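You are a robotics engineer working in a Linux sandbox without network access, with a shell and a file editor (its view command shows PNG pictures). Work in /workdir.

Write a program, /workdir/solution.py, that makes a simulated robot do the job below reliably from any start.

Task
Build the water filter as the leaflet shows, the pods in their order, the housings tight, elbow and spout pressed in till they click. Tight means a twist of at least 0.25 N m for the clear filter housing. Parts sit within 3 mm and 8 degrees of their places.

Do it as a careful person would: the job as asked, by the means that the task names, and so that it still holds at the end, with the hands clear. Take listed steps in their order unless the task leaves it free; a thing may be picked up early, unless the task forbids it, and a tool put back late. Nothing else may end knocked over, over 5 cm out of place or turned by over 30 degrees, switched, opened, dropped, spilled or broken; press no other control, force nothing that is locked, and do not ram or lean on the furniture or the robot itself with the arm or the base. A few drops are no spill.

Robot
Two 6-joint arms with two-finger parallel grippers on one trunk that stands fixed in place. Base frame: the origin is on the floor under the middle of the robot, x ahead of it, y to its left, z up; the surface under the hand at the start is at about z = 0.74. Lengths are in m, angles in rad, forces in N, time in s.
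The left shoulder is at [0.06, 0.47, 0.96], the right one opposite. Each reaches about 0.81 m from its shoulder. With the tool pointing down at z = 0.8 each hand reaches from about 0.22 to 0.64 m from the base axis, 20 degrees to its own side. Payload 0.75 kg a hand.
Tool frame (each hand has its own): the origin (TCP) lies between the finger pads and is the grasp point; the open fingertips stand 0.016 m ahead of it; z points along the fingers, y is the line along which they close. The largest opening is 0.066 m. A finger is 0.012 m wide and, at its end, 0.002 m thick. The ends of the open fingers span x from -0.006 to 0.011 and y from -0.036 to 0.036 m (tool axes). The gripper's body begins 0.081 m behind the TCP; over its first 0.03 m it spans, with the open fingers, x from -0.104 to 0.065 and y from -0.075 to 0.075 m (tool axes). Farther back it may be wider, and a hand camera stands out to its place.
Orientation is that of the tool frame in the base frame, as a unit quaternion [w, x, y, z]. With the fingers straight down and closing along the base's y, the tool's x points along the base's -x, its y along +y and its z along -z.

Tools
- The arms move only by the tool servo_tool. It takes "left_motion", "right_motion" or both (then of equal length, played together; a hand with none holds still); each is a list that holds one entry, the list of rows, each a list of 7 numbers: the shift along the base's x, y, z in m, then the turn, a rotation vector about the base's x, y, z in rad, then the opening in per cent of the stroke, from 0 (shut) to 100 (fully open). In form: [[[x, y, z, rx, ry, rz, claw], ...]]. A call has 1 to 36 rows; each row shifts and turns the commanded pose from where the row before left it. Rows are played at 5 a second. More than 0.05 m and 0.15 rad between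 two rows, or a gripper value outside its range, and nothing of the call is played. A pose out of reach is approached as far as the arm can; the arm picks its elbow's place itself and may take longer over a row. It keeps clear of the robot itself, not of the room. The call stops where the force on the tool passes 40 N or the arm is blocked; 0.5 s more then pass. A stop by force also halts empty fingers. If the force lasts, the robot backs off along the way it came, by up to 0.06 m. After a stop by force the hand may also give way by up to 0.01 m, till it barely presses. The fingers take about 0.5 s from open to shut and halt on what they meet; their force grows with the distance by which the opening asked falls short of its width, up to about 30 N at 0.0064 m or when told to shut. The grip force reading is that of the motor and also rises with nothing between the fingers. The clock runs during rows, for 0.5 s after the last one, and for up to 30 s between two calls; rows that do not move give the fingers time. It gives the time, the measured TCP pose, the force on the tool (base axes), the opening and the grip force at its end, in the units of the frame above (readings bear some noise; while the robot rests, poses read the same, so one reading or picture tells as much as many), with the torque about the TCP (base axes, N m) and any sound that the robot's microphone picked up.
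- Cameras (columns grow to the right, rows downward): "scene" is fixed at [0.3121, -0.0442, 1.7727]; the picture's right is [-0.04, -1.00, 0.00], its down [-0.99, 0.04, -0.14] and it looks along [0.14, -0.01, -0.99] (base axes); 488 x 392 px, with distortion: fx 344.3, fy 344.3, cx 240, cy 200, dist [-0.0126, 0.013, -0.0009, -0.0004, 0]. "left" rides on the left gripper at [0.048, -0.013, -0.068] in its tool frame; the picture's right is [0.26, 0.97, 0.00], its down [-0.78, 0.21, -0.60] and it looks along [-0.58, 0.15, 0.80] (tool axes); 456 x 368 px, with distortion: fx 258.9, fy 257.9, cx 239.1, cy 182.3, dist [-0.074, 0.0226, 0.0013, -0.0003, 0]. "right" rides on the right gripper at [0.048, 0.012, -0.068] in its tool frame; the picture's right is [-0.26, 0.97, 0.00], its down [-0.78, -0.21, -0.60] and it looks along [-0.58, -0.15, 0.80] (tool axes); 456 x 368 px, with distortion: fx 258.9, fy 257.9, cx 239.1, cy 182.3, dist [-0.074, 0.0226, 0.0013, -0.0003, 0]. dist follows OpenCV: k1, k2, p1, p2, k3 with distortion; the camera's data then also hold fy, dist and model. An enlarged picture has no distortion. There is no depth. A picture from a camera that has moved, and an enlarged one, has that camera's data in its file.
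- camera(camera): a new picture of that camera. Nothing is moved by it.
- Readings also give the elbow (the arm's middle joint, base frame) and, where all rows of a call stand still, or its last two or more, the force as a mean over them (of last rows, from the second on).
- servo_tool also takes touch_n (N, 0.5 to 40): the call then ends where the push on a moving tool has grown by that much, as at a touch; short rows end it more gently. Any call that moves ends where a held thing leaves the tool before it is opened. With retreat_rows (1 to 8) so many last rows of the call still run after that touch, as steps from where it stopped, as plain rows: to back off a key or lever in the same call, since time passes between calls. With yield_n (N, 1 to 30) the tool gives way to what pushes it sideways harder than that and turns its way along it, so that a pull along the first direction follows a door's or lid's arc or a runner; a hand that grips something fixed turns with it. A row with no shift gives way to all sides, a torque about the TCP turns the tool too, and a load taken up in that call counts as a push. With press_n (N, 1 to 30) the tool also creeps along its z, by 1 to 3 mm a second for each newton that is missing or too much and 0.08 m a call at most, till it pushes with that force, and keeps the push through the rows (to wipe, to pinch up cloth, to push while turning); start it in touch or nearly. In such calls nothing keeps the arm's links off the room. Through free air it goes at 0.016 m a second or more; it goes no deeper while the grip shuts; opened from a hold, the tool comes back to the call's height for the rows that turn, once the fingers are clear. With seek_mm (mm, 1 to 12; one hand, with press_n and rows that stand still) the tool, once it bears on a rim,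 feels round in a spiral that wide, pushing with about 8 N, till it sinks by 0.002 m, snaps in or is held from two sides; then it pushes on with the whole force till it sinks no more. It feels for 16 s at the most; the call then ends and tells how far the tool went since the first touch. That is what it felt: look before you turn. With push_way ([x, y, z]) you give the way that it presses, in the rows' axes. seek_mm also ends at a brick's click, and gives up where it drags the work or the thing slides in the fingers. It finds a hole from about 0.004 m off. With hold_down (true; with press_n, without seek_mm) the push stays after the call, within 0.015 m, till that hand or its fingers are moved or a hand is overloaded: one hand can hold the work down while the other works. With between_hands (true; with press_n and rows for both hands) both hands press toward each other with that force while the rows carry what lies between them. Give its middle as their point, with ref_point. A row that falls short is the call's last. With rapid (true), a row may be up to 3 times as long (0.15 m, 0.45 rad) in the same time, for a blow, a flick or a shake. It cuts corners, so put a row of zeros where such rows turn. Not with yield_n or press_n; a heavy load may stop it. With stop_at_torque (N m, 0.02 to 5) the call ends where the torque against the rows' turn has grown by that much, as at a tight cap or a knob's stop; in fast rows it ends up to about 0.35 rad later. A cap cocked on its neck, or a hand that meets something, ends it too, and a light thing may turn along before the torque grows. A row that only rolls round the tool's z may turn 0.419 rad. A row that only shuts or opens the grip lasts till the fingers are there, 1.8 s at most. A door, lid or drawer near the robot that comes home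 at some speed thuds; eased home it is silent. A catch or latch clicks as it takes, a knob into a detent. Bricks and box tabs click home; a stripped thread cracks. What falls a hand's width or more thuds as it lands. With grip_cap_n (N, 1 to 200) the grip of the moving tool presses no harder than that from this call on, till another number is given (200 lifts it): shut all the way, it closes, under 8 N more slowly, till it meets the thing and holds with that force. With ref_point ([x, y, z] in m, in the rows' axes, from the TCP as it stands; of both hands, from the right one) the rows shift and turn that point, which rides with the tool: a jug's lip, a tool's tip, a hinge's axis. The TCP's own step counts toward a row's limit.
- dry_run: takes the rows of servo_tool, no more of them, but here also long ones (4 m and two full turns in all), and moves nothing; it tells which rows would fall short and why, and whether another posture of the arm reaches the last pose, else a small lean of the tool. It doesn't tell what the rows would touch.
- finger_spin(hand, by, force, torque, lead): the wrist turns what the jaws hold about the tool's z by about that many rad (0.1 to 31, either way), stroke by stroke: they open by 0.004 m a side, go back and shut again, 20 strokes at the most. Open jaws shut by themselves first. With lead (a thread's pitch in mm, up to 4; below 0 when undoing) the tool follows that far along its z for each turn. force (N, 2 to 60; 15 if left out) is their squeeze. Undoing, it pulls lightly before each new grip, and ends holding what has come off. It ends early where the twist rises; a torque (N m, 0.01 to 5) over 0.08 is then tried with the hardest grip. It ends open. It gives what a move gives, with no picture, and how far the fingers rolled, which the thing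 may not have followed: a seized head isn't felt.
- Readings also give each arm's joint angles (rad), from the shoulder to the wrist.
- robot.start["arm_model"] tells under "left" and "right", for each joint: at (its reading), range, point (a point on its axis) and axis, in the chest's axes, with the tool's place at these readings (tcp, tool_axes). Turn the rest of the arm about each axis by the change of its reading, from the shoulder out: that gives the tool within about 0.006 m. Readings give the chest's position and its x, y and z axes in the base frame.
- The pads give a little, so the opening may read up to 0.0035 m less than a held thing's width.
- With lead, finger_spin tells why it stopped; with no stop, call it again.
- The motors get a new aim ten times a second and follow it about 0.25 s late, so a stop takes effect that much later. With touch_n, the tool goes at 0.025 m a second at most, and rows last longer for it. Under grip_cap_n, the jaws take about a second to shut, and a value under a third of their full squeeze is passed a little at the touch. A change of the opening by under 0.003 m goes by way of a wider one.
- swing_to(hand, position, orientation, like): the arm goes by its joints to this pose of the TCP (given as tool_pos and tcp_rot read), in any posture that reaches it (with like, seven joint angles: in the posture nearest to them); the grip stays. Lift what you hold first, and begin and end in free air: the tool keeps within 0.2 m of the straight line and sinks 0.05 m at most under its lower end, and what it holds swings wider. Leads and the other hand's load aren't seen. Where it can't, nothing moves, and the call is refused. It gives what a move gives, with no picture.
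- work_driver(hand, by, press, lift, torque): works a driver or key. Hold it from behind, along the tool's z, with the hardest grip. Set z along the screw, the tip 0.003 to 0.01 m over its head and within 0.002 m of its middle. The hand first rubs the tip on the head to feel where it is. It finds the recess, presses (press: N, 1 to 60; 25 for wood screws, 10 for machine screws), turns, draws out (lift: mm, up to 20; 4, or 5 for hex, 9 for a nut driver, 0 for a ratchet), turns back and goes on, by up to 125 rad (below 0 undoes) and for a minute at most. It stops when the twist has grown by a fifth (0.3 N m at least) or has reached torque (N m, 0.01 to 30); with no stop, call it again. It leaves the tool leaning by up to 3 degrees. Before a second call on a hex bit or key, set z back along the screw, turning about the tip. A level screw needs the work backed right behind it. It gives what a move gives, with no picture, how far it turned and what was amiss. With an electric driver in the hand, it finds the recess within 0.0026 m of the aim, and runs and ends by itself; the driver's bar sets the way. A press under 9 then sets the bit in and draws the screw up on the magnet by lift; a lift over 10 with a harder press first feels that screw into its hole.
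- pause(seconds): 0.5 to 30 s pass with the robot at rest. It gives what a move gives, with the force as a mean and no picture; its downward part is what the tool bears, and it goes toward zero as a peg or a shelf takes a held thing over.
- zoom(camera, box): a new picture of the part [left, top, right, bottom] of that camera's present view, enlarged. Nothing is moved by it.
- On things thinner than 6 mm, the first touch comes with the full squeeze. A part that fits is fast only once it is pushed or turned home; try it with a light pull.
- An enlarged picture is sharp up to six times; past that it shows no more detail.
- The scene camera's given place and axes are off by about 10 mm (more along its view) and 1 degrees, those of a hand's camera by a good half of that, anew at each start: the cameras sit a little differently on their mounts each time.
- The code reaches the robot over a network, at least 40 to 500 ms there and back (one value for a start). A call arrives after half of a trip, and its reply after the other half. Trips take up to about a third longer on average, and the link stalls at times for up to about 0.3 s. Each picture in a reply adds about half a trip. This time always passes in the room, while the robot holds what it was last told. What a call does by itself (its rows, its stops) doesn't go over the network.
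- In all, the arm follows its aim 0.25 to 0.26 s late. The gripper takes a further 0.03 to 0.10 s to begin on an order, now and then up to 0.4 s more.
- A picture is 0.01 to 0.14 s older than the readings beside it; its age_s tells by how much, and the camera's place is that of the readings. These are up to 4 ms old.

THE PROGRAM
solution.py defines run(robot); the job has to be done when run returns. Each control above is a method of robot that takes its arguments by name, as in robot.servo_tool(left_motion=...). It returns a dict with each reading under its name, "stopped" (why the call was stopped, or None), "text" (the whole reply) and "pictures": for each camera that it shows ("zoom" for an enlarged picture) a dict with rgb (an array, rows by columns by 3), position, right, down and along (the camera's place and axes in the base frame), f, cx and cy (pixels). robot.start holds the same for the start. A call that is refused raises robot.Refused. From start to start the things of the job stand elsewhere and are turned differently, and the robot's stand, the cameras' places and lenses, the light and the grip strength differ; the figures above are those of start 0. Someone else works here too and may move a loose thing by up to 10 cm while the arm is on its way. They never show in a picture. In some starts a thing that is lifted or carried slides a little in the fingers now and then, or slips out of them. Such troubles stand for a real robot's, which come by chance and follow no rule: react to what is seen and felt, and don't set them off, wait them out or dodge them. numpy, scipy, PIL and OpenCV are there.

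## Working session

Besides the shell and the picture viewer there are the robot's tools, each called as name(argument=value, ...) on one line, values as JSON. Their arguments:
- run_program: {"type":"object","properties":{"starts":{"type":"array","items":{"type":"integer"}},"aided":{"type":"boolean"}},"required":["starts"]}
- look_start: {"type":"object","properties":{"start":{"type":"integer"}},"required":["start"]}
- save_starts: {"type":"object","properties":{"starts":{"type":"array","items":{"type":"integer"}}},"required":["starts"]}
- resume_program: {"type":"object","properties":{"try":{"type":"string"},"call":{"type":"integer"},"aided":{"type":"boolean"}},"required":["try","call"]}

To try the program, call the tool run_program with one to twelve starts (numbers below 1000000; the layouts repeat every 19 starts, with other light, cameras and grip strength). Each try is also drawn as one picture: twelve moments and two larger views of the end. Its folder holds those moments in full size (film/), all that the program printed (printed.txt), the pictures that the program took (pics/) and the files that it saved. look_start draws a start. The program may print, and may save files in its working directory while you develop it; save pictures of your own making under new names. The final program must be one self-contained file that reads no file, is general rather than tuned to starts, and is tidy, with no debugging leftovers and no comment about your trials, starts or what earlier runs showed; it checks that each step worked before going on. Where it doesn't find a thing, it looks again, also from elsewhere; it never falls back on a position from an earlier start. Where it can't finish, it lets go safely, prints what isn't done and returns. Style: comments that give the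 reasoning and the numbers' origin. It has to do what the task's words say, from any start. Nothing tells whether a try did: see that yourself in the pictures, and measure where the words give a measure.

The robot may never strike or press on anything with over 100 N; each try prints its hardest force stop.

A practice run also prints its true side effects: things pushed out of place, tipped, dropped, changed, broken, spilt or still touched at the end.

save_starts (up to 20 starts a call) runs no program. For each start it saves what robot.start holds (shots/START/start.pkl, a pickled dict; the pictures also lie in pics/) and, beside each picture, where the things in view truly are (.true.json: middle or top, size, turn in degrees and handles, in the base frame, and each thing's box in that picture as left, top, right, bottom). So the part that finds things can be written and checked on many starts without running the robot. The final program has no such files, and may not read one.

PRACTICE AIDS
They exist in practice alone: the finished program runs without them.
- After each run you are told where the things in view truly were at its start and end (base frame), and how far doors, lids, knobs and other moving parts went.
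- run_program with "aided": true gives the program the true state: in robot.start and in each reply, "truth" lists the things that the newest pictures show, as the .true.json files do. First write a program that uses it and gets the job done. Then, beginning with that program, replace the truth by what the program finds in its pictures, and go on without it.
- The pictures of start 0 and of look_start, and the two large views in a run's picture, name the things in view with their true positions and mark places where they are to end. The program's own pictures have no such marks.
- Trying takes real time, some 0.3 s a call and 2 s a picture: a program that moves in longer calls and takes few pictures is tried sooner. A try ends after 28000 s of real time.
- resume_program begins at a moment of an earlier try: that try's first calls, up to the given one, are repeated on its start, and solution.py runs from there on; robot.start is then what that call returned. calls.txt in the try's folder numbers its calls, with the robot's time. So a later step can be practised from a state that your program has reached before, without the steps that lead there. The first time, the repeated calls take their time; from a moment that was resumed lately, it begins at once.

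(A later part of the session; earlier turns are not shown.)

```bash
cd /workdir; cat parts/30_vision.py parts/40_arm.py parts/45_cameras.py
```

```text
# ---------------------------------------------------------------- pictures
# A picture is boiled down to its edge points, each with its direction and the colour
# on its inner side. Things are found by laying their edges onto those.
BINS = 16        # directions that the coarse search tells apart
SKEW = 7.0       # pixels that one radian between two edges' directions is worth


def sample(image, places):
    """The image at places (column, row) between its pixels."""
    padded = np.resize(places.astype(np.float32), (len(places) // 512 + 1, 512, 2))
    values = cv2.remap(image, padded, None, cv2.INTER_LINEAR, borderMode=cv2.BORDER_REPLICATE)
    return values.reshape((-1,) + image.shape[2:])[:len(places)]


def edge_points(picture):
    """Sight line (at depth 1), normal, strength and the colours behind each edge point."""
    rgb = cv2.GaussianBlur(np.asarray(picture["rgb"], np.float32), (0, 0), 0.8)
    dx, dy = (cv2.Scharr(np.sqrt(rgb + 10), -1, *order) for order in ((1, 0), (0, 1)))
    a, b = (dx * dx - dy * dy).sum(2), 2 * (dx * dy).sum(2)
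    slope = np.sqrt(np.hypot(a, b))
    grain = 3.2 * np.quantile(slope[::3, ::3], 0.4) + 0.6
    rows, columns = np.nonzero(slope[3:-3, 3:-3] > 0.7 * grain) + np.array([[3], [3]])
    angle = 0.5 * np.arctan2(*(cv2.GaussianBlur(m, (0, 0), 0.8)[rows, columns] for m in (b, a)))
    place, normal = np.stack([columns, rows], 1), np.stack([np.cos(angle), np.sin(angle)], 1)
    before, here, after = sample(slope, place - normal), slope[rows, columns], sample(slope, place + normal)
    peak = (here > before) & (here >= after)
    normal, here = normal[peak], here[peak]
    place = place[peak] + normal * (0.5 * (before - after)[peak] / ((before + after)[peak] - 2 * here))[:, None]
    place, normal = np.vstack([place, place]), np.vstack([normal, -normal])
    lens = np.array([[picture["f"], 0, picture["cx"] - 0.5],
                     [0, picture.get("fy", picture["f"]), picture["cy"] - 0.5], [0, 0, 1]])
    height, width = slope.shape
    border = [(3, height / 2), (width - 4, height / 2), (width / 2, 3), (width / 2, height - 4)]
    sight = cv2.undistortPoints(np.vstack([place, border])[:, None], lens,
                                np.array(picture.get("dist", np.zeros(5)), float))[:, 0]
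    strength = np.tile(1 / (1 + (grain / here) ** 3), 2)
    return sight[:-4], normal, strength, sample(rgb, place - 2 * normal), sight[-4:]


def whitest(pictures):
    """The colour that a camera gives to white: that of the plate and the leaflet."""
    rgb = np.concatenate([np.reshape(p["rgb"], (-1, 3))[::7] for p in pictures]).astype(float)
    level = rgb.min(1)
    return rgb[(level >= np.quantile(level, 0.95)) & (level <= np.quantile(level, 0.99))].mean(0)


def told_pose(picture):
    U, _, Vt = np.linalg.svd(np.array([picture[axis] for axis in ("right", "down", "along")], float).T)
    return pose(U @ Vt, picture["position"])


def direction_bin(normal):
    return np.rint(np.arctan2(normal[..., 1], normal[..., 0]) * (BINS / 2 / np.pi)).astype(np.int32) % BINS


def remembered(method):
    def recall(self, *key):
        if key not in self.memo:
            self.memo[key] = method(self, *key)
        return self.memo[key]
    return recall


class View:
    """The edges in one or more pictures taken from the pose T, and the things that may block the sight."""

    def __init__(self, pictures, T, white, blockers):
        self.pictures, self.T, self.blockers, self.f = pictures, T, blockers, pictures[0]["f"]
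        sight, self.normal, self.strength, rgb, border = map(np.concatenate, zip(*map(edge_points, pictures)))
        self.place, self.low, self.high = self.f * sight, self.f * border.min(0), self.f * border.max(0)
        self.hsv = cv2.cvtColor((rgb / white).astype(np.float32)[None], cv2.COLOR_RGB2HSV)[0].T
        self.memo = {}

    def news(self, earlier):
        """This view without the edges that an earlier one from the same place had too."""
        new = copy(self)
        apart = earlier.tinted(0)[0].query(np.c_[self.place * earlier.f / self.f, SKEW * self.normal])[0]
        new.strength, new.memo = self.strength * (apart > 1.6), {}
        return new

    @remembered
    def tinted(self, colour):
        """The edge points that bound that colour: a search tree over place and direction, and their weights."""
        hue, tolerance, *ranges = list(COLOURS.values())[colour]
        weight = self.strength * np.clip(1.8 - np.abs((self.hsv[0] - hue + 180) % 360 - 180) / tolerance, 0, 1)
        for value, low, high in zip(self.hsv[1:], ranges[::2], ranges[1::2]):
            weight = weight * np.clip(0.5 + np.minimum(value - low, high - value) / 0.14, 0, 1)
        keep = weight > 0.2
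        points = np.vstack([np.hstack([self.place, SKEW * self.normal])[keep], [0, 0, SKEW, 0]])
        return cKDTree(points, balanced_tree=False), np.append(weight[keep], 0)

    @remembered
    def response(self, colour, cell):
        """By direction, row and column of cells that many pixels wide: is such an edge about?"""
        tree, weight = self.tinted(colour)
        size = ((self.high - self.low) / cell).astype(int) + 1
        column, row = np.clip((tree.data[:, :2] - self.low) / cell, 0, size - 1).astype(int).T
        table = np.zeros((BINS, size[1], size[0]), np.uint8)
        order = np.argsort(weight)
        table[direction_bin(tree.data[order, 2:]), row[order], column[order]] = 127 * weight[order]
        table = np.maximum(table, np.maximum(np.roll(table, 1, 0), np.roll(table, -1, 0)) // 4 * 3)
        cross = cv2.getStructuringElement(cv2.MORPH_CROSS, (3, 3))
        table = np.stack([plane // 2 + cv2.dilate(plane, cross) // 2 + cv2.dilate(plane, None) for plane in table])
        # Where edges run every way, as in print, a hit means little.
        table -= np.minimum(table, np.minimum(np.roll(table, BINS // 4, 0), np.roll(table, -BINS // 4, 0)) // 2)
        table[:, [0, -1]] = table[:, :, [0, -1]] = 0
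        return table

    def hidden(self, points, things, own=None):
        """Walks from each point toward the camera and tells whether it runs into something."""
        steps = 0.012 * (1.07 ** np.arange(1, 30) - 1)
        steps = np.r_[steps, np.arange(0.08, min(0.95, norm(self.T[:3, 3] - points).max(initial=0)), 0.009)]
        sight = self.T[:3, 3] - points
        walked = np.minimum(steps, norm(sight)[:, None] - 0.02)
        walk = (points[:, None] + walked[..., None] * unit(sight)[:, None]).reshape(-1, 3)
        # What a thing rests on or sits against must not hide the edge where they meet.
        leeway = np.minimum(0.15 * walked.ravel() - 3 * MM, 1.0 * MM)
        blocked = np.zeros(len(walk), bool)
        for thing, index, distance in nearby(walk, things, MM, opaque=True):
            blocked[index] |= distance < (-0.15 * MM if thing is own else leeway[index])
        return blocked.reshape(walked.shape).any(1)


class Outline:
    """Evenly spread samples of the edges that a view should show of a thing."""

    def __init__(self, thing, view, others=(), most=260):
        self.thing, self.view = thing, view
        self.edges, self.colours = thing.shape.edges(apply(inv(thing.T), view.T[:3, 3]))
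        place, normal, depth = self.project()
        inside = np.flatnonzero(np.all((place > view.low) & (place < view.high), 1) & (depth > 0.03))
        for cell in 3 * 1.3 ** np.arange(14):
            key = np.c_[place // cell, direction_bin(normal) // 4, self.colours] @ [1e7, 1e3, 1e2, 1]
            keep = inside[np.unique(key[inside], return_index=True)[1]]
            if len(keep) <= most:
                break
        blockers = {thing, *others, *view.blockers} if others else {thing}
        keep = keep[~view.hidden(apply(thing.T, self.edges[keep, 0]), blockers, thing)]
        self.edges, self.colours = self.edges[keep], self.colours[keep]

    def pixels(self, M):
        """Columns, rows and depths of the samples, for poses M in the camera's frame."""
        points = np.c_[self.edges[:, 0], np.ones(len(self.edges))].T.astype(np.float32)
        x, y, z = (M[..., row, :].astype(np.float32) @ points for row in range(3))
        z = np.maximum(z, 0.01)
        return x / z * np.float32(self.view.f), y / z * np.float32(self.view.f), z

    def project(self):
        """Pixel, outward normal and depth of each sample."""
        M = inv(self.view.T) @ self.thing.T
        *place, depth = self.pixels(M)
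        way, out = (v[:2] - v[2] * place / self.view.f for v in M[:3, :3] @ self.edges[:, 1:].transpose(1, 2, 0))
        side = np.sign(way[1] * out[0] - way[0] * out[1])
        return np.stack(place, 1), unit(np.stack([side * way[1], -side * way[0]], 1)), depth

    def coarse(self, M, cell):
        """For each of these like poses, about how many samples lie near a fitting edge."""
        columns, rows, _ = self.pixels(M)
        bins, total = direction_bin(self.project()[1]), np.zeros(len(M))
        for colour in set(self.colours):
            table, own = self.view.response(colour, cell), self.colours == colour
            index = bins[own]
            for values, low, size in zip((rows, columns), self.view.low[::-1], table.shape[1:]):
                index = index * size + np.clip((values[:, own] - float(low)) / cell, 0, size - 1).astype(np.int32)
            total += table.take(index).sum(1) / 254
        return total

    def match(self, slack=1.0):
        """Each sample's weight as a match, its distance from that edge, and how that grows with a push."""
        place, normal, depth = self.project()
        # The shapes are good to about 0.4 mm, the edge points to about a pixel.
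        tolerance = np.hypot(1.3, 0.4 * MM * self.view.f / depth)
        weight, miss = np.zeros((2, len(place)))
        for colour in set(self.colours):
            (tree, weights), own = self.view.tinted(colour), self.colours == colour
            index = tree.query(np.c_[place[own], SKEW * normal[own]])[1]
            gap, skew = place[own] - tree.data[index, :2], normal[own] - tree.data[index, 2:] / SKEW
            miss[own] = np.sum(gap * normal[own], 1)
            apart = np.hypot(miss[own], 0.4 * norm(gap)) / (slack * tolerance[own])
            weight[own] = weights[index] * np.exp(-0.5 * (apart ** 2 + (norm(skew) / 0.4) ** 2))
        slope = np.c_[self.view.f * normal, -np.sum(normal * place, 1)] / depth[:, None] @ self.view.T[:3, :3].T
        return weight, miss / tolerance, slope / tolerance[:, None]


class Freedom:
    """How far a thing or a view may be from where it is taken to be.

    The spreads (m, rad) hold along the axes of frame, and the turns are about its origin.
    """

    def __init__(self, subject, shifts, turns, frame=None):
        self.subject, self.start = subject, subject.T
        self.frame = shift(subject.T[:3, 3]) if frame is None else frame
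        self.spread = np.r_[np.broadcast_to(shifts, 3), np.broadcast_to(turns, 3)]
        self.used = np.zeros(6)     # in units of the spreads
        self.knowledge = np.eye(6)  # inverse covariance of that

    def pose(self, used):
        return self.frame @ nudged(np.eye(4), used * self.spread) @ inv(self.frame) @ self.start

    def use(self, used):
        self.used, self.subject.T = used, self.pose(used)

    def effect(self, outline, slope):
        """How the misses of an outline change with each of the six."""
        sign = (self.subject is outline.thing) - (self.subject is outline.view)
        pivot = apply(self.frame, self.used[:3] * self.spread[:3])
        lever = apply(outline.thing.T, outline.edges[:, 0]) - pivot
        R = self.frame[:3, :3]
        return sign * np.c_[slope @ R, np.cross(lever, slope) @ R] * self.spread

    def roam(self, outlines, trials=700):
        """Tries poses all over the spread, then ever closer round the best of them."""
        outlines = [o for o in outlines if self.subject in (o.thing, o.view) and len(o.edges)]
        if not outlines:
            return

        def seen_at(outline, used):
            T = self.pose(used)
            return inv(outline.view.T) @ T if self.subject is outline.thing else inv(T) @ outline.thing.T
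        moved = [np.stack(o.pixels(seen_at(o, self.used + np.eye(7, 6)))[:2], -1) for o in outlines]
        blur = [norm(np.median(norm(places[:6] - places[6]), 1)) for places in moved]
        dice, best, width = np.random.default_rng(0), self.used[None], 1.2
        while width * max(blur) > 2.5:
            tried = best[np.arange(trials) % len(best)] + width * dice.normal(size=(trials, 6)) * (self.spread > 0)
            tried = np.vstack([best, tried])
            score = sum(o.coarse(seen_at(o, tried), 2 ** round(np.log2(max(2, pixels * width / 5))))
                        for o, pixels in zip(outlines, blur))
            score = score / sum(len(o.edges) for o in outlines) - 0.004 * np.sum(tried ** 2, 1)
            best, width = tried[np.argsort(-score)[:12]], 0.45 * width
        self.use(best[0])


def flat(thing, spread, swing):
    """The freedom of something that can only slide and turn on the table."""
    return Freedom(thing, (spread, spread, 0), (0, 0, swing), shift(thing.middle))


def fit(freedoms, things, views, others=(), roam=True):
    """Moves what is free till the things' edges lie on those in the views.

    Gives, for each thing, the share of its edges that were found.
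    """
    def outlines(most):
        return [Outline(thing, view, [*things, *others], most) for thing in things for view in views]
    if roam:
        rough = outlines(130)
        for freedom in freedoms:
            freedom.roam(rough)
    fine = outlines(300)
    for slack in (2.5, 2, 1.5, 1.2, 1, 1) if freedoms else ():
        used = np.concatenate([freedom.used for freedom in freedoms])
        knowledge, pull = np.eye(len(used)), used.copy()
        for outline in fine:
            weight, miss, slope = outline.match(slack)
            J = np.hstack([freedom.effect(outline, slope) for freedom in freedoms])
            knowledge += J.T * weight @ J
            pull += J.T @ (weight * miss)
        for k, (freedom, new) in enumerate(zip(freedoms, (used - np.linalg.solve(knowledge, pull)).reshape(-1, 6))):
            freedom.use(new)
            freedom.knowledge = knowledge[6 * k:6 * k + 6, 6 * k:6 * k + 6]
    found = {thing: np.concatenate([o.match()[0] for o in fine if o.thing is thing]) for thing in things}
    return [found[thing].sum() / (len(found[thing]) + 6) for thing in things]
# ---------------------------------------------------------------- arms
# Link lengths and joint ranges are those of robot.start["arm_model"]. The joints
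# turn about z, y, y, z, y, z; with all at zero the arm points straight up.
UPPER_ARM = np.array([0.05955, 0.0, 0.3])
FOREARM, HAND = 0.3, 0.1998
JOINT_LOW = np.array([-3.054, -1.815, 0.3, -3.054, 0.1, -3.054])
JOINT_HIGH = np.array([3.054, 1.221, 3.106, 3.054, 2.199, 3.054])
# How far a joint trails its command because of friction, and how far the shoulder
# and the elbow droop per metre of overhang (rad; command minus reading in free air).
FRICTION = np.array([4, 14, 9, 3, 3, 4]) * 1e-3
DROOP = np.array([0, 36, 22, 0, 0, 0]) * 1e-3
STIFFNESS = np.array([100, 210, 300, 78, 80, 40])    # N m for each radian that a joint is kept from its aim
STROKE = 0.066
LINK = Shape("link", [drum(40, -30, 320)], 0.04)


class Stopped(Setback):
    """The robot ended a move early."""


class Arm:
    """One arm: its geometry, the errors of its readings, and moves that allow for friction.

    Joint vectors are always in terms of the readings; poses are true ones.
    """

    def __init__(self, robot, side):
        self.robot, self.side = robot, side
        self.sign = 1 if side == "left" else -1
        self.shoulder = np.array([0.06, 0.47 * self.sign, 0.96])
        self.mirror = np.array([-1, 1, 1, -1, 1, -1]) if side == "left" else np.ones(6)
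        self.base_error, self.joint_error = np.zeros(3), np.zeros(6)
        self.take_readings(robot.start)
        self.aim = self.q.copy()      # what the motors were last told
        self.goal = self.q.copy()     # where that was meant to bring the joints
        self.drag = np.zeros(6)       # the way each joint last moved, -1 to 1
        self.trim = np.zeros(6)       # learnt remainder between aim and goal
        self.opening = STROKE
        self.adrift = True            # rows are relative, so after a stop the aim is known only roughly

    def take_readings(self, reply):
        def get(name):
            return np.array(reply[f"{self.side}_{name}"], float)
        # Angles come rounded to 1 mrad, the tool's place to 0.1 mm: merge the two.
        q = np.delete(get("joint angles"), 2) * self.mirror
        told = pose(Rotation.from_quat(np.roll(get("tcp_rot"), -1)).as_matrix(), get("tool_pos"))
        weight = np.repeat([5.0, 0.6], 3)
        J = self.jacobian(q) * weight[:, None]
        miss = step_between(self.links(q)[2], told) * weight
        self.q = q + np.linalg.solve(J.T @ J + np.eye(6), J.T @ miss)
        self.width, self.torque, self.force = float(get("grip_width")), get("wrist_torque"), get("ft_force")
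        self.reply = reply

    def links(self, q):
        """Elbow, wrist and tool pose of a faultless arm."""
        q = np.moveaxis(np.asarray(q, float), -1, 0)
        elbow = shift(self.shoulder) @ turn(Z, q[0]) @ turn(Y, q[1]) @ shift(UPPER_ARM)
        wrist = elbow @ turn(Y, q[2]) @ shift(FOREARM * Z)
        tool = wrist @ turn(Z, q[3]) @ turn(Y, q[4]) @ turn(Z, q[5]) @ shift(HAND * Z)
        return elbow[..., :3, 3], wrist[..., :3, 3], tool

    def jacobian(self, q):
        return step_between(self.links(q)[2], self.links(q + 1e-5 * np.eye(6))[2]).T / 1e-5

    def tool(self, q=None):
        return shift(self.base_error) @ self.links((self.q if q is None else q) + self.joint_error)[2]

    def joints(self, T):
        """The readings at which the tool is at T, elbow up and wrist bent down; NaN out of reach."""
        x, y, z = np.moveaxis(T[..., :3, 3] - HAND * T[..., :3, 2] - self.shoulder - self.base_error, -1, 0)
        upper, kink = norm(UPPER_ARM), np.arctan2(UPPER_ARM[0], UPPER_ARM[2])
        cosine = (x * x + y * y + z * z - upper ** 2 - FOREARM ** 2) / (2 * upper * FOREARM)
        bend = np.arccos(np.clip(cosine, -1, 1))
        q1, q3 = np.arctan2(y, x), bend + kink
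        q2 = (np.arctan2(np.hypot(x, y), z) - kink
              - np.arctan2(FOREARM * np.sin(bend), upper + FOREARM * np.cos(bend)))
        M = inv(turn(Z, q1) @ turn(Y, q2 + q3)) @ T
        q4, q6 = np.arctan2(M[..., 1, 2], M[..., 0, 2]), np.arctan2(M[..., 2, 1], -M[..., 2, 0])
        q = np.stack([q1, q2, q3, q4, np.arccos(np.clip(M[..., 2, 2], -1, 1)), q6], -1)
        return np.where((np.abs(cosine) < 1)[..., None], wrap(q - self.joint_error), np.nan)

    def follow(self, poses):
        """The joint path through the poses."""
        path = self.joints(np.asarray(poses))
        if not np.all((path > JOINT_LOW) & (path < JOINT_HIGH)) or np.abs(np.diff(path, axis=0)).max(initial=0) > 1:
            raise Setback("out of reach")
        return path

    def bodies(self):
        """The fingers, the palm and the two long links as they stand."""
        elbow, wrist, tool = self.links(self.q + self.joint_error)
        things = [Thing(finger, tool @ shift(side * self.width / 2 * Y)) for finger, side in zip(FINGERS, (1, -1))]
        things += [Thing(PALM, tool), *(Thing(LINK, along(end - elbow, elbow)) for end in (wrist, self.shoulder))]
        return [Thing(thing.shape, shift(self.base_error) @ thing.T) for thing in things]

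    def send(self, aims, **options):
        """Plays joint aims as rows."""
        poses = self.links(np.vstack([self.aim, aims]))[2]
        rows = []
        for step in step_between(poses[:-1], poses[1:]):
            parts = int(max(norm(step[:3]) / 0.049, norm(step[3:]) / 0.148)) + 1
            rows += [[*(step / parts).tolist(), float(100 * self.opening / STROKE)]] * parts
        for first in range(0, len(rows), 36):
            motion = {f"{self.side}_motion": [rows[first:first + 36]]}
            self.take_readings(self.robot.servo_tool(**motion, **options))
            if self.reply["stopped"]:
                break
        self.aim = aims[-1]
        if self.reply["stopped"] or np.abs(self.q - self.aim).max() > 0.25:
            self.aim, self.goal, self.drag, self.adrift = self.q.copy(), self.q.copy(), np.zeros(6), True
            raise Stopped(f"the {self.side} arm stopped: {self.reply['stopped'] or 'it fell short'}")

    def lead(self, q):
        """The aim that brings the joints to q."""
        elbow, _, tool = self.links(q)
        centre = apply(tool, -0.1 * Z)
        overhang = np.array([0, norm((centre - self.shoulder)[:2]), norm((centre - elbow)[:2]), 0, 0, 0])
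        return q - DROOP * overhang + FRICTION * self.drag + self.trim

    def play(self, path, **options):
        aims = []
        for q in path:
            self.drag = np.clip(self.drag + (q - self.goal) / 1.5e-3, -1, 1)
            self.goal = q
            aims.append(self.lead(q))
        self.send(np.array(aims), **options)

    def swing(self, q):
        """Goes to q by an absolute order, which makes the aim known again."""
        self.drag, self.trim = np.clip(self.drag + (q - self.q) / 0.02, -1, 1), np.zeros(6)
        aim = self.lead(q)
        T = self.links(aim)[2]
        try:
            self.take_readings(self.robot.swing_to(
                hand=self.side, position=T[:3, 3].tolist(), like=np.insert(aim * self.mirror, 2, 0).tolist(),
                orientation=np.roll(Rotation.from_matrix(T[:3, :3]).as_quat(), 1).tolist()))
        except self.robot.Refused as refusal:
            raise Setback(f"swing refused: {refusal}")
        self.aim, self.goal, self.adrift = aim, q, False

    def line(self, T, speed):
        """The joint path that takes the tool straight to T at about that speed (m/s)."""
        start = self.tool(self.goal)
        step = step_between(start, T)
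        rows = int(max(norm(step[:3]), 0.12 * norm(step[3:])) * 5 / speed) + 2
        return self.follow(nudged(start, np.outer(eased(rows), step)))

    def tour(self, stops):
        """The joint path that goes straight in joint space from stop to stop, as fast as rows may."""
        legs = []
        for a, b in zip([self.goal, *stops], stops):
            poses = self.tool(np.linspace(a, b, 5))
            steps = step_between(poses[:-1], poses[1:])
            rows = 1.6 * max(norm(steps[:, :3]).sum() / 0.049, norm(steps[:, 3:]).sum() / 0.148, norm(b - a) / 0.3)
            legs.append(a + np.outer(eased(int(rows) + 2), b - a))
        return np.vstack(legs)

    def slide(self, T, speed=0.06, **options):
        self.play(self.line(T, speed), **options)

    def settle(self, T, way=-Z, within=1.0 * MM, tries=5):
        """Brings the tool to T in free air, ready to go on along way.

        Friction is repeatable only if every joint arrives from a known side, so each
        try backs off by a few millimetres, comes again and learns what is left over.
        """
        path = self.line(T, 0.1)
        q = path[-1]
        rates = np.linalg.lstsq(self.jacobian(q), np.r_[way, 0, 0, 0], rcond=1e-3)[0]
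        run_up = np.where(rates < 0, -1, 1) * np.array([4, 7, 6, 8, 8, 12]) * 1e-3
        path = path - np.outer(eased(len(path)), run_up)
        for done in range(tries):
            self.play([*path, *(q - np.outer([1, 0.7, 0.35, 0, 0], run_up))])
            miss = step_between(self.tool(), T)
            if norm(miss[:3] - 0.7 * (miss[:3] @ way) * way) < within and norm(miss[3:]) < 0.025:
                break
            self.learn(1 / (1 + done))
            path = [q - run_up]
        self.learn()

    def learn(self, share=1.0):
        """Takes the gap between goal and readings as part of the lead; for free air only."""
        gap = share * (self.goal - self.q)
        self.trim, self.goal = self.trim + gap, self.goal - gap

    def grip(self, opening, **options):
        self.opening = float(np.clip(opening, 0, STROKE))
        self.send(np.array([self.aim] * 2), **options)


def eased(rows):
    """Fractions of a move, row by row, that start and end gently."""
    t = np.arange(1, rows + 1) / rows
    return t - 0.6 * np.sin(2 * np.pi * t) / (2 * np.pi)
# ---------------------------------------------------------------- cameras

class Camera:
    """The scene camera, or with an arm the one on its gripper."""

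    def __init__(self, robot, name, arm=None):
        self.robot, self.name, self.arm = robot, name, arm
        self.whole = robot.start["pictures"][name]
        self.white = whitest([self.whole])
        self.mount = inv(arm.links(arm.q)[2]) @ told_pose(self.whole) if arm else told_pose(self.whole)

    def pose(self):
        return self.arm.tool() @ self.mount if self.arm else self.mount

    def snap(self):
        return self.robot.camera(camera=self.name)["pictures"][self.name]

    def enlarge(self, points, tiles=1):
        """Enlarged pictures, tiles by tiles of them, that together show the points."""
        whole, p = self.whole, apply(inv(self.pose()), points)
        pixels = whole["f"] * p[:, :2] / np.maximum(p[:, 2:], 0.01) + [whole["cx"], whole["cy"]]
        frame = np.array(np.shape(whole["rgb"])[1::-1])
        low = np.clip(pixels.min(0), 0, frame * 5 / 6)      # past six times there is no more detail
        high = np.clip(pixels.max(0), low + frame / 6, frame)
        size = (high - low + 6 * (tiles - 1)) / tiles
        corners = low + (size - 6) * grid(range(tiles), range(tiles))
        return [self.robot.zoom(camera=self.name, box=[int(v) for v in (*corner, *(corner + size))])["pictures"]["zoom"]
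                for corner in corners]

    def calibrate(self, shots, landmarks, others):
        """Finds the errors of the arm's readings from pictures of known things.

        shots holds (joint readings, picture, what blocked the view). The errors are a
        shift of the arm's base, an offset of each joint and the camera's seat on the gripper.
        """
        arm, told = self.arm, self.mount
        self.white = whitest([picture for _, picture, _ in shots])
        views = [View([picture], None, self.white, blockers) for _, picture, blockers in shots]
        readings = np.array([q for q, _, _ in shots])
        likely = np.array([15, 15, 20, 25, 6, 6, 40, 40, 40, 5, 5, 5, 7, 7, 7]) * 1e-3

        def poses(errors):
            arm.base_error, arm.joint_error, seat = np.split(errors * likely, [3, 9])
            self.mount = told @ nudged(np.eye(4), seat)
            return arm.tool(readings) @ self.mount

        def misfit(errors):
            return np.r_[errors, (weights @ step_between(seen, poses(errors))[..., None]).ravel()]
        errors = np.zeros(15)
        for shifts, turns in ((0.01, 0.045), (0.003, 0.01), (0.002, 0.005)):
            freedoms, weights = [], []
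            for view, T in zip(views, poses(errors)):
                view.T = T
                freedoms.append(Freedom(view, shifts, turns))
                if turns > 0.005:
                    fit(freedoms[-1:], landmarks, [view], others)
            if turns <= 0.005:
                fit(freedoms + [flat(thing, 2 * MM, 0.005) for thing in landmarks[1:]], landmarks, views, others, roam=False)
            for freedom in freedoms:
                # Play in the joints leaves about 0.5 mm and 1.5 mrad that no offset explains.
                doubt = np.linalg.inv(freedom.knowledge) * np.outer(freedom.spread, freedom.spread)
                weights.append(np.linalg.inv(np.linalg.cholesky(doubt + np.diag(np.repeat([0.5e-3, 1.5e-3], 3) ** 2))))
            seen, weights = np.array([view.T for view in views]), np.array(weights)
            solution = least_squares(misfit, errors, loss="soft_l1", f_scale=2)
            errors = solution.x
        return np.median(np.abs(solution.fun[15:]))
```

```bash
cd /workdir; cat parts/50_world.py parts/60_planning.py
```

```text
# ---------------------------------------------------------------- what is where

class Part(Thing):
    def __init__(self, kind, T, holder=None):
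        super().__init__(kind, T)
        self.holder = holder    # the rack, bar or plate that it sits in, if any
        self.done = False

    @property
    def anchor(self):
        return apply(self.T, self.shape.anchor)

    @property
    def tilt(self):
        return angle_between(self.T[:3, 2], Z)


def sweep(shape, view, families, keep=12):
    """The best few poses of each family (one orientation, many places) with their scores, best first."""
    found = []
    for poses in families:
        outline = Outline(Thing(shape, pose(poses[0, :3, :3], poses[:, :3, 3].mean(0))), view, most=70)
        scores = outline.coarse(inv(view.T) @ poses, 4) / (len(outline.edges) + 6)
        for _ in range(keep):
            best = scores.argmax()
            found.append((scores[best], poses[best].copy()))
            scores[np.abs(poses[:, 0, 3] - poses[best, 0, 3]) + np.abs(poses[:, 1, 3] - poses[best, 1, 3]) < 0.03] = 0
    return sorted(found, key=lambda pair: -pair[0])


class World:
    """All that is on the table, as last seen."""

    def __init__(self, robot, arms):
        self.arms, self.camera = arms, Camera(robot, "scene")
        self.eyes = {arm: Camera(robot, arm.side, arm) for arm in arms}
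        self.fixtures, self.parts, self.missing, self.seen = [], [], [], {}
        self.plate = self.board = self.last_view = None

    def things(self, *but):
        return [thing for thing in self.fixtures + self.parts if thing not in but]

    def blockers(self, camera):
        """What of the robot may be in a camera's way: of its own arm, only the fingers."""
        return [body for arm in self.arms for body in arm.bodies()[:2 if arm is camera.arm else None]]

    def view(self, camera, points=None, tiles=1):
        pictures = [camera.snap()] if points is None else camera.enlarge(points, tiles)
        return View(pictures, camera.pose(), camera.white, self.blockers(camera))

    def area(self, spacing):
        """Spots all over the board and the strip of table round it."""
        return apply(self.board.T, grid(np.arange(-0.216, 0.34, spacing), np.arange(-0.396, 0.4, spacing), [0]))

    def locate(self, shape, view, spots, swing):
        """Finds a level thing that faces the robot to within 0.4 rad."""
        families = (shift(spots) @ turn(Z, yaw) for yaw in np.arange(-0.4, 0.41, swing))
        tried = [Thing(shape, T) for _, T in sweep(shape, view, families, 4)]
        tried = [thing for thing in tried if all(norm(thing.T[:3, 3] - other.T[:3, 3]) > 0.03
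                                                 for other in self.fixtures if other.shape in (RACK, BAR))][:8]
        shares = [fit([flat(thing, 4 * MM, swing / 2)], [thing], [view])[0] for thing in tried]
        if max(shares, default=0) < 0.3:
            raise Setback(f"the {shape.name} is not to be seen")
        return tried[int(np.argmax(shares))]

    def take_stock(self):
        """The first look: the plate fixes the frame, and all else is found round it."""
        reach = grid(np.arange(0.25, 0.8, 0.008), np.arange(-0.45, 0.45, 0.008), [PLATE_TOP])
        view = self.view(self.camera)
        plate = self.plate = self.locate(PLATE, view, reach, 0.05)
        board = self.board = self.locate(BOARD, view, reach + (BOARD_TOP - PLATE_TOP) * Z, 0.03)
        view = self.view(self.camera, self.area(0.03), 2)
        # The camera is not quite where it says; the level plate and board, of known size, tell where.
        fit([Freedom(view, 0.012, 0.018), flat(plate, 3 * MM, 0.01), flat(board, 3 * MM, 0.01)],
            [plate, board], [view], roam=False)
        self.camera.mount, self.camera.white = view.T, whitest(view.pictures)
        behind = apply(plate.T, grid(np.arange(0.07, 0.35, 0.005), np.arange(-0.2, 0.2, 0.005), [-0.04]))
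        leaflet = self.locate(Shape(LEAFLET.name, LEAFLET.solids + PRINT, 0.05), view, behind, 0.025)
        self.fixtures = [plate, board, Thing(LEAFLET, leaflet.T), Thing(TRUNK, np.eye(4)),
                         *(Thing(shape, board.T) for shape in (TABLE, WALL, CLUTTER))]
        self.parts = []
        for shape, contents in HOLDERS:
            solids = shape.solids + [solid.moved(T) for kind, T in contents for solid in kind.solids]
            holder = Thing(shape, self.locate(Shape(shape.name, solids), view, self.area(0.006), 0.1).T)
            self.fixtures.append(holder)
            self.parts += [Part(kind, holder.T @ T, holder) for kind, T in contents]
        self.missing = [*PODS, *[CAP] * 3, *CARTRIDGES[::-1], *[HOUSING] * 3]

    def landmarks(self):
        return [thing for thing in self.things() if thing.shape in (PLATE, BOARD, RING, RACK, BAR)]

    def carry_along(self, holder, before, but=()):
        """Moves the parts in a holder as the holder has moved."""
        for part in self.parts:
            if part.holder is holder and part not in but:
                part.T = holder.T @ inv(before) @ part.T

    def survey(self):
        """Checks from above that all is still where it was, and searches for what is not."""
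        view = self.view(self.camera, self.area(0.03), 2)
        for thing in self.things():
            if thing.shape in (PLATE, RACK, BAR):
                before = thing.T
                if thing is self.plate:     # a hand's camera leaves it with that arm's small errors
                    thing.T = swivel(shift((PLATE_TOP - before[2, 3]) * Z) @ before, before[:3, 3], arc(before[:3, 2], Z))
                if not self.still_there(thing, view, flat(thing, 2 * MM, 0.015)):
                    fit([flat(thing, 0.04, 0.15)], [thing], [view], self.things())
                self.carry_along(thing, before)
        for part in [part for part in self.parts if not part.done]:
            if not self.still_there(part, view, flat(part, 2 * MM, 0.06)):
                self.lose(part)
        if self.missing:
            views = [view] + [self.view(eye, self.area(0.03), 2) for eye in self.eyes.values()]
            for side_view in views[1:]:
                fit([Freedom(side_view, 2 * MM, 0.005)], self.landmarks(), [side_view], self.things())
            self.find_missing(views)
        if not self.missing:
            self.last_view = view

    def find_missing(self, views):
        # What has fallen or been moved shows as new edges, so those are searched first.
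        # The first round takes only the plain cases, which may be what hides the others.
        first = views[0].news(self.last_view) if self.last_view else views[0]
        for hints, enough in [(first, 0.55), *((view, 0.43) for view in views)]:
            for kind in dict.fromkeys(self.missing):
                self.search(kind, views, hints, enough)

    def still_there(self, thing, view, freedom):
        share = fit([freedom], [thing], [view], self.things())[0]
        return share > 0.7 * self.seen.setdefault(thing, share)

    def lose(self, part):
        self.parts.remove(part)
        self.missing.append(part.shape)

    def ground(self, spots):
        """The height of the fixtures at each spot."""
        levels = np.arange(TABLE_TOP, PLATE_TOP + 0.02, 2 * MM)
        points = (spots[:, None] * (1 - Z) + (levels[:, None] - MM) * Z).reshape(-1, 3)
        solid = (gaps(points, self.fixtures) < 0).reshape(len(spots), -1)
        return np.where(solid, levels, TABLE_TOP).max(1)

    def search(self, kind, views, hints, enough):
        """Looks everywhere for the missing parts of a kind: standing, lying or propped on something."""
        spots = self.area(0.006)
        spots[:, 2] = self.ground(spots)
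        spots = spots[gaps(spots + 0.012 * Z, self.things()) > 3 * MM]
        yaws = np.linspace(0, 2 * np.pi, 24 if kind.length > 0.04 else 8, endpoint=False)
        turns = [turn(Z, yaw) @ turn(X, tilt) for tilt in (*kind.rests, 30 * DEG, 52 * DEG)
                 for yaw in (yaws if abs(np.sin(tilt)) > 0.01 else [0])]
        wanted, tried, found = self.missing.count(kind), [], []
        ranked = sweep(kind, hints, (shift(spots) @ resting(kind, R) for R in turns), 2 + wanted)
        for score, T in ranked:
            part = Part(kind, T)
            alike = [other for other in tried if norm(part.middle - other.middle) < 0.02]
            if score < 0.6 * ranked[0][0] or len(tried) >= 12 * wanted or len(alike) > 3:
                continue
            if any(T[:3, 2] @ other.T[:3, 2] > 0.9 for other in alike) or self.sunk(part) > 9 * MM:
                continue
            tried.append(Part(kind, T))
            found.append((self.weigh(part, views), part))
        for share, part in sorted(found, key=lambda pair: -pair[0]):
            apart = all(norm(part.middle - other.middle) > 0.02 for other in self.parts)
            if kind in self.missing and share > enough and apart and self.sunk(part) < 5 * MM:
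                if kind.two_ended and part.T[:3, 2] @ (Z + 0.2 * X) < 0:
                    part.T = swivel(part.T, part.middle, np.pi * part.T[:3, 0])
                self.missing.remove(kind)
                self.parts.append(part)

    def sunk(self, part):
        """How deep the part would stick in other things."""
        return -gaps(apply(part.T, part.shape.surface), self.things(part)).min()

    def weigh(self, part, views):
        """Refines a guess at a loose part and tells how credible it is."""
        things = self.things()
        if fit([Freedom(part, (3 * MM, 3 * MM, MM), 0.15, shift(part.anchor))], [part], views[:1], things)[0] < 0.3:
            return 0
        share = fit([Freedom(part, (2 * MM, 2 * MM, 6 * MM), 0.15, shift(part.anchor))], [part], views, things)[0]
        outcomes = [(share - 0.2 * (not self.propped(part)), part.T)]
        ups = turn(X, part.shape.rests)[:, 2, :3]
        if not part.shape.pointed:
            ups = ups @ turn(Z, np.arctan2(part.T[2, 0], part.T[2, 1]))[:3, :3]
        tip = min((arc(part.T[:3, :3] @ up, Z) for up in ups), key=norm)
        if norm(tip) < 0.3:     # it may well lie flat
            part.T = swivel(part.T, part.anchor, tip)
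            part.T = shift((self.ground(part.middle[None])[0] - apply(part.T, part.shape.surface)[:, 2].min()) * Z) @ part.T
            outcomes.append((fit([flat(part, 2 * MM, 0.05)], [part], views, things)[0] + 0.05, part.T))
        share, part.T = max(outcomes, key=lambda pair: pair[0])
        return share

    def propped(self, part):
        """Whether it touches something well above its lowest point."""
        surface = apply(part.T, part.shape.surface)
        return gaps(surface[surface[:, 2] > surface[:, 2].min() + 7 * MM], self.things(part)).min(initial=1) < 4 * MM


def resting(kind, R):
    """The pose with orientation R whose middle is over the origin and whose lowest point is level with it."""
    return shift(-apply(R, kind.middle) * (1 - Z) - apply(R, kind.surface)[:, 2].min() * Z) @ R
# ---------------------------------------------------------------- planning
# Postures are kept off the joints' ends, off a straight elbow and off a straight wrist,
# where the arm follows its orders badly.
EASY_LOW = np.array([-2.0, -1.2, 0.47, -2.85, 0.25, -2.85])
EASY_HIGH = np.array([2.0, 1.15, 2.8, 2.85, 2.08, 2.85])
PAD = 3 * MM * X     # the fingertips' middle is this far off the tool's axis


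class Grasps:
    """Ways to hold a part, as tool poses in its frame. Runs of `alike` differ only by a turn about its axis."""

    def __init__(self, kind, poses, widths, costs):
        self.poses, self.widths, self.costs = poses, widths, costs
        self.alike = 1 if kind.pointed else 36
        self.openings = np.minimum(widths + 0.018, STROKE)
        # How far back the hand must be for its fingertips to clear the part by 2 cm.
        x, _, z = np.moveaxis(apply(inv(poses), kind.surface[::3]), -1, 0)
        self.backs = np.maximum(0.036 - np.where(np.abs(x) < 0.025, z, 0).min(1), 0.04)


@cache
def all_grasps(kind):
    pitches = np.r_[-150:-60:10, -60:70:7.5, 70:190:10] * DEG
    poses, widths, costs = [], [], []
    for rank, grip in enumerate(kind.grips):
        pitch, bearing = grid(pitches, np.array(grip.bearings) * DEG).T
        poses.append(shift(MM * (grip.height * Z + grip.aside * X)) @ leaning(bearing, pitch)
                     @ shift(-PAD - grip.ahead * MM * Z))
        widths += [grip.width * MM] * len(pitch)
        costs += [1.5 * rank] * len(pitch)
    return Grasps(kind, np.concatenate(poses), np.array(widths), np.array(costs))


def present_grasps(kind, hold, width):
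    """The one grasp that a hand has, with all the turns about the part's axis that change nothing."""
    turns = turn(Z, np.arange(1 if kind.pointed else 36) * 10 * DEG)
    return Grasps(kind, turns @ inv(hold), np.full(len(turns), width), np.zeros(len(turns)))


def finger_points(openings):
    return np.concatenate([finger.surface + side * np.reshape(openings, (-1, 1, 1)) / 2 * Y
                           for finger, side in zip(FINGERS, (1, -1))], 1)


def arm_points(arm, q, openings):
    """For each posture, points on the fingers, the palm and the underside of the forearm."""
    elbow, wrist, tool = arm.links(q + arm.joint_error)
    forearm = np.linspace(wrist, elbow, 12, axis=1)[:, :8, None] + 0.035 * unit(spokes(1, 1)[::2] - Z)
    return arm.base_error + np.concatenate(
        [apply(tool, finger_points(openings)), apply(tool, PALM.surface), forearm.reshape(len(q), -1, 3)], 1)


def headroom(part, obstacles):
    """How far the part has to be lifted to come free."""
    surface = apply(part.T, part.shape.surface)
    return next((lift for lift in np.arange(0.025, 0.14, 0.005)
                 if gaps(surface + lift * Z, obstacles, 0.02).min() > 0.015), 0.04)


class Site:
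    """A pose at which a hand is to take up or set down a part, with the cost of each grasp there.

    The open hand comes and goes along its fingers; the loaded one straight up or down, by rise.
    """

    def __init__(self, hand, part, grasps, obstacles, extra=0.0, rise=None):
        self.hand, self.part, self.grasps, self.obstacles = hand, part, grasps, obstacles
        self.rise = headroom(part, obstacles) if rise is None else rise
        self.cost, self.checked = np.full(len(grasps.poses), np.inf, np.float32), np.zeros(len(grasps.poses), bool)
        index = np.flatnonzero(grasps.poses[:, :3, 2] @ part.T[2, :3] < -np.cos(70 * DEG))
        for stops in (1, 3):
            tools = self.stops(index)[:stops]
            q = hand.arm.joints(tools)
            easy = np.all((q > EASY_LOW) & (q < EASY_HIGH) & (np.abs(q - q[0]) < 1), (0, 2))
            index, q, tool = index[easy], q[:, easy], tools[0, easy]
        self.cost[index] = (
            extra + grasps.costs[index]
            + ((np.arccos(np.minimum(-tool[:, 2, 2], 1)) - 28 * DEG) / (28 * DEG)) ** 2
            + 3 * np.clip(tool[:, 2, 0] + 0.3, 0, 1)     # the camera sees best from below the fingers
            + 2 * np.abs(tool[:, 2, 1])                  # fingers side by side disturb a part least
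            + 10 * np.clip(0.95 - q[..., 2].min(0), 0, 1) ** 2 + 10 * np.clip(0.6 - q[..., 4].min(0), 0, 1) ** 2
            + 0.15 * (q[0, :, 3] ** 2 + q[0, :, 5] ** 2))

    def stops(self, index):
        """The tool's poses: at the part, drawn back, and lifted."""
        at = self.part.T @ self.grasps.poses[index]
        return np.stack([at, at @ shift(-np.multiply.outer(self.grasps.backs[index], Z)), shift(self.rise * Z) @ at])

    def check(self, index):
        """Adds to these grasps' costs for each thing that the arm comes near."""
        arm, (at, back, lifted) = self.hand.arm, self.stops(index)
        q = arm.joints(np.concatenate([at, (at + back) / 2, back, (at + lifted) / 2, lifted]))
        points = arm_points(arm, q, np.tile(self.grasps.openings[index], 5)).reshape(5, len(index), -1, 3)
        # The fingertips may all but touch; the farther back, the more room is asked.
        margin = np.minimum(0.06 * (0.016 - apply(inv(at[0]), points[0, 0])[:, 2]), 6 * MM) - 0.3 * MM
        for cloud, things in ((points, self.obstacles), (points[:3], [self.part])):
            for _, near, distance in nearby(cloud.reshape(-1, 3), things, 0.018):
                room = np.full(len(index), 1.0)
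                np.minimum.at(room, near // len(margin) % len(index), distance - margin[near % len(margin)])
                self.cost[index] += np.where(room > 0, 2.5 * np.exp(-np.abs(room) / (4 * MM)), np.inf)
        shut = apply(at, finger_points(self.grasps.widths[index] + 2 * MM))
        self.cost[index[gaps(shut.reshape(-1, 3), [self.part]).reshape(len(index), -1).min(1) < 0]] = np.inf
        self.checked[index] = True


Move = namedtuple("Move", "cost sites choices")
NO_MOVE = Move(np.inf, (), ())


def best_move(sites, limit=np.inf, rigid=False):
    """The cheapest grasp that serves at all the sites; unless rigid, a round part may end turned any way.

    Looking for collisions is the dear part, so it is done only for the grasps that are in the lead.
    """
    alike = 1 if rigid else sites[0].grasps.alike
    while True:
        tables = [site.cost.reshape(-1, alike) for site in sites]
        total = sum(table.min(1) for table in tables)
        row = total.argmin()
        if total[row] >= limit:
            return NO_MOVE
        choices = [row * alike + table[row].argmin() for table in tables]
        if all(site.checked[k] for site, k in zip(sites, choices)):
            return Move(total[row], sites, choices)
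        for site, table, k in zip(sites, tables, choices):
            if not site.checked[k]:
                open_ = np.flatnonzero(~site.checked & np.isfinite(site.cost + np.repeat(total, alike)))
                promise = site.cost[open_] + total[open_ // alike] - table.min(1)[open_ // alike]
                site.check(open_[np.argsort(promise)[:24]])


def best_site(sites):
    """The best of several ways to set down what a hand holds."""
    best = NO_MOVE
    for site in sorted(sites, key=lambda site: site.cost.min()):
        best = min(best, best_move([site], best.cost), key=lambda move: move.cost)
    return best


def best_chain(layers):
    """The first of the cheapest moves that take a part to one place of each layer in turn, with the cost of all.

    A place is a pair of sites, one for each hand.
    """
    alike = layers[0][0][0].grasps.alike
    while all(layers):
        tables = [np.array([[site.cost for site in place] for place in layer]).reshape(len(layer), 2, -1, alike).min(3)
                  for layer in layers]
        arriving = [tables[-1]]     # by place, hand and grasp: the cost of setting it down there and of all that follows
        for table in tables[-2::-1]:
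            onward = (table + arriving[0].min(0)).min((1, 2))
            arriving.insert(0, table + onward[:, None, None])
        if onward.min() == np.inf:
            break
        here, moves = onward.argmin(), []
        for k in range(len(layers) - 1):
            there, hand, _ = np.unravel_index((tables[k][here] + arriving[k + 1]).argmin(), tables[k + 1].shape)
            moves.append(best_move([layers[k][here][hand], layers[k + 1][there][hand]]))
            here = there
        cost = sum(move.cost for move in moves)
        if cost < onward.min() + 1.5 * len(moves) - 1:
            return moves[0]._replace(cost=cost)
    return NO_MOVE


def raised(arm, q, height):
    """The posture with the tool lifted to that height, and drawn in as far as the arm's reach demands."""
    T = arm.tool(q)
    T[2, 3] = max(T[2, 3], height)
    for posture in arm.joints(shift(np.outer(np.arange(0, 0.12, 0.01), unit((arm.shoulder - T[:3, 3]) * (1 - Z)))) @ T):
        if np.all((posture > EASY_LOW - 0.1) & (posture < EASY_HIGH + 0.06) & (np.abs(posture - q) < 1.5)):
            return posture
    return q - (T[2, 3] - arm.tool(q)[2, 3]) / norm(T[:2, 3] - arm.shoulder[:2]) * np.eye(6)[1]


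def route(arm, q, obstacles, load):
    """Stops on a way to q that clears the obstacles: up, across and down, no higher than need be."""
    ways, ends = [], arm.tool(np.array([arm.goal, q]))[:, :3, 3]
    for height in (0, 0.86, 0.9, 0.94, 0.98, 1.02, 1.07):
        stops = [raised(arm, arm.goal, height), raised(arm, q, height), q]
        stops = [stop for stop, other in zip(stops, (arm.goal, q)) if norm(stop - other) > 0.02] + [q]
        path = np.vstack([np.linspace(a, b, int(norm(b - a) / 0.045) + 2) for a, b in zip([arm.goal, *stops], stops)])
        tools = arm.tool(path)
        points = np.concatenate([arm_points(arm, path, max(arm.opening, arm.width)), apply(tools, load)], 1)
        room = gaps(points.reshape(-1, 3), obstacles, 0.025).reshape(len(path), -1).min(1)
        # On the way 25 mm are wanted; near its ends, no more than can be had there.
        wanted = np.minimum((room[[0, -1], None] + 0.25 * norm(tools[:, :3, 3] - ends[:, None])).min(0), 0.025)
        ways.append((np.max(wanted - room), room.min() - min(room[0], room[-1], 3 * MM), stops))
        if ways[-1][0] < 4 * MM:
            break
    _, worst, stops = min(ways, key=lambda way: way[0])
    if worst < -2 * MM:
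        raise Setback("no free way")
    return stops
```

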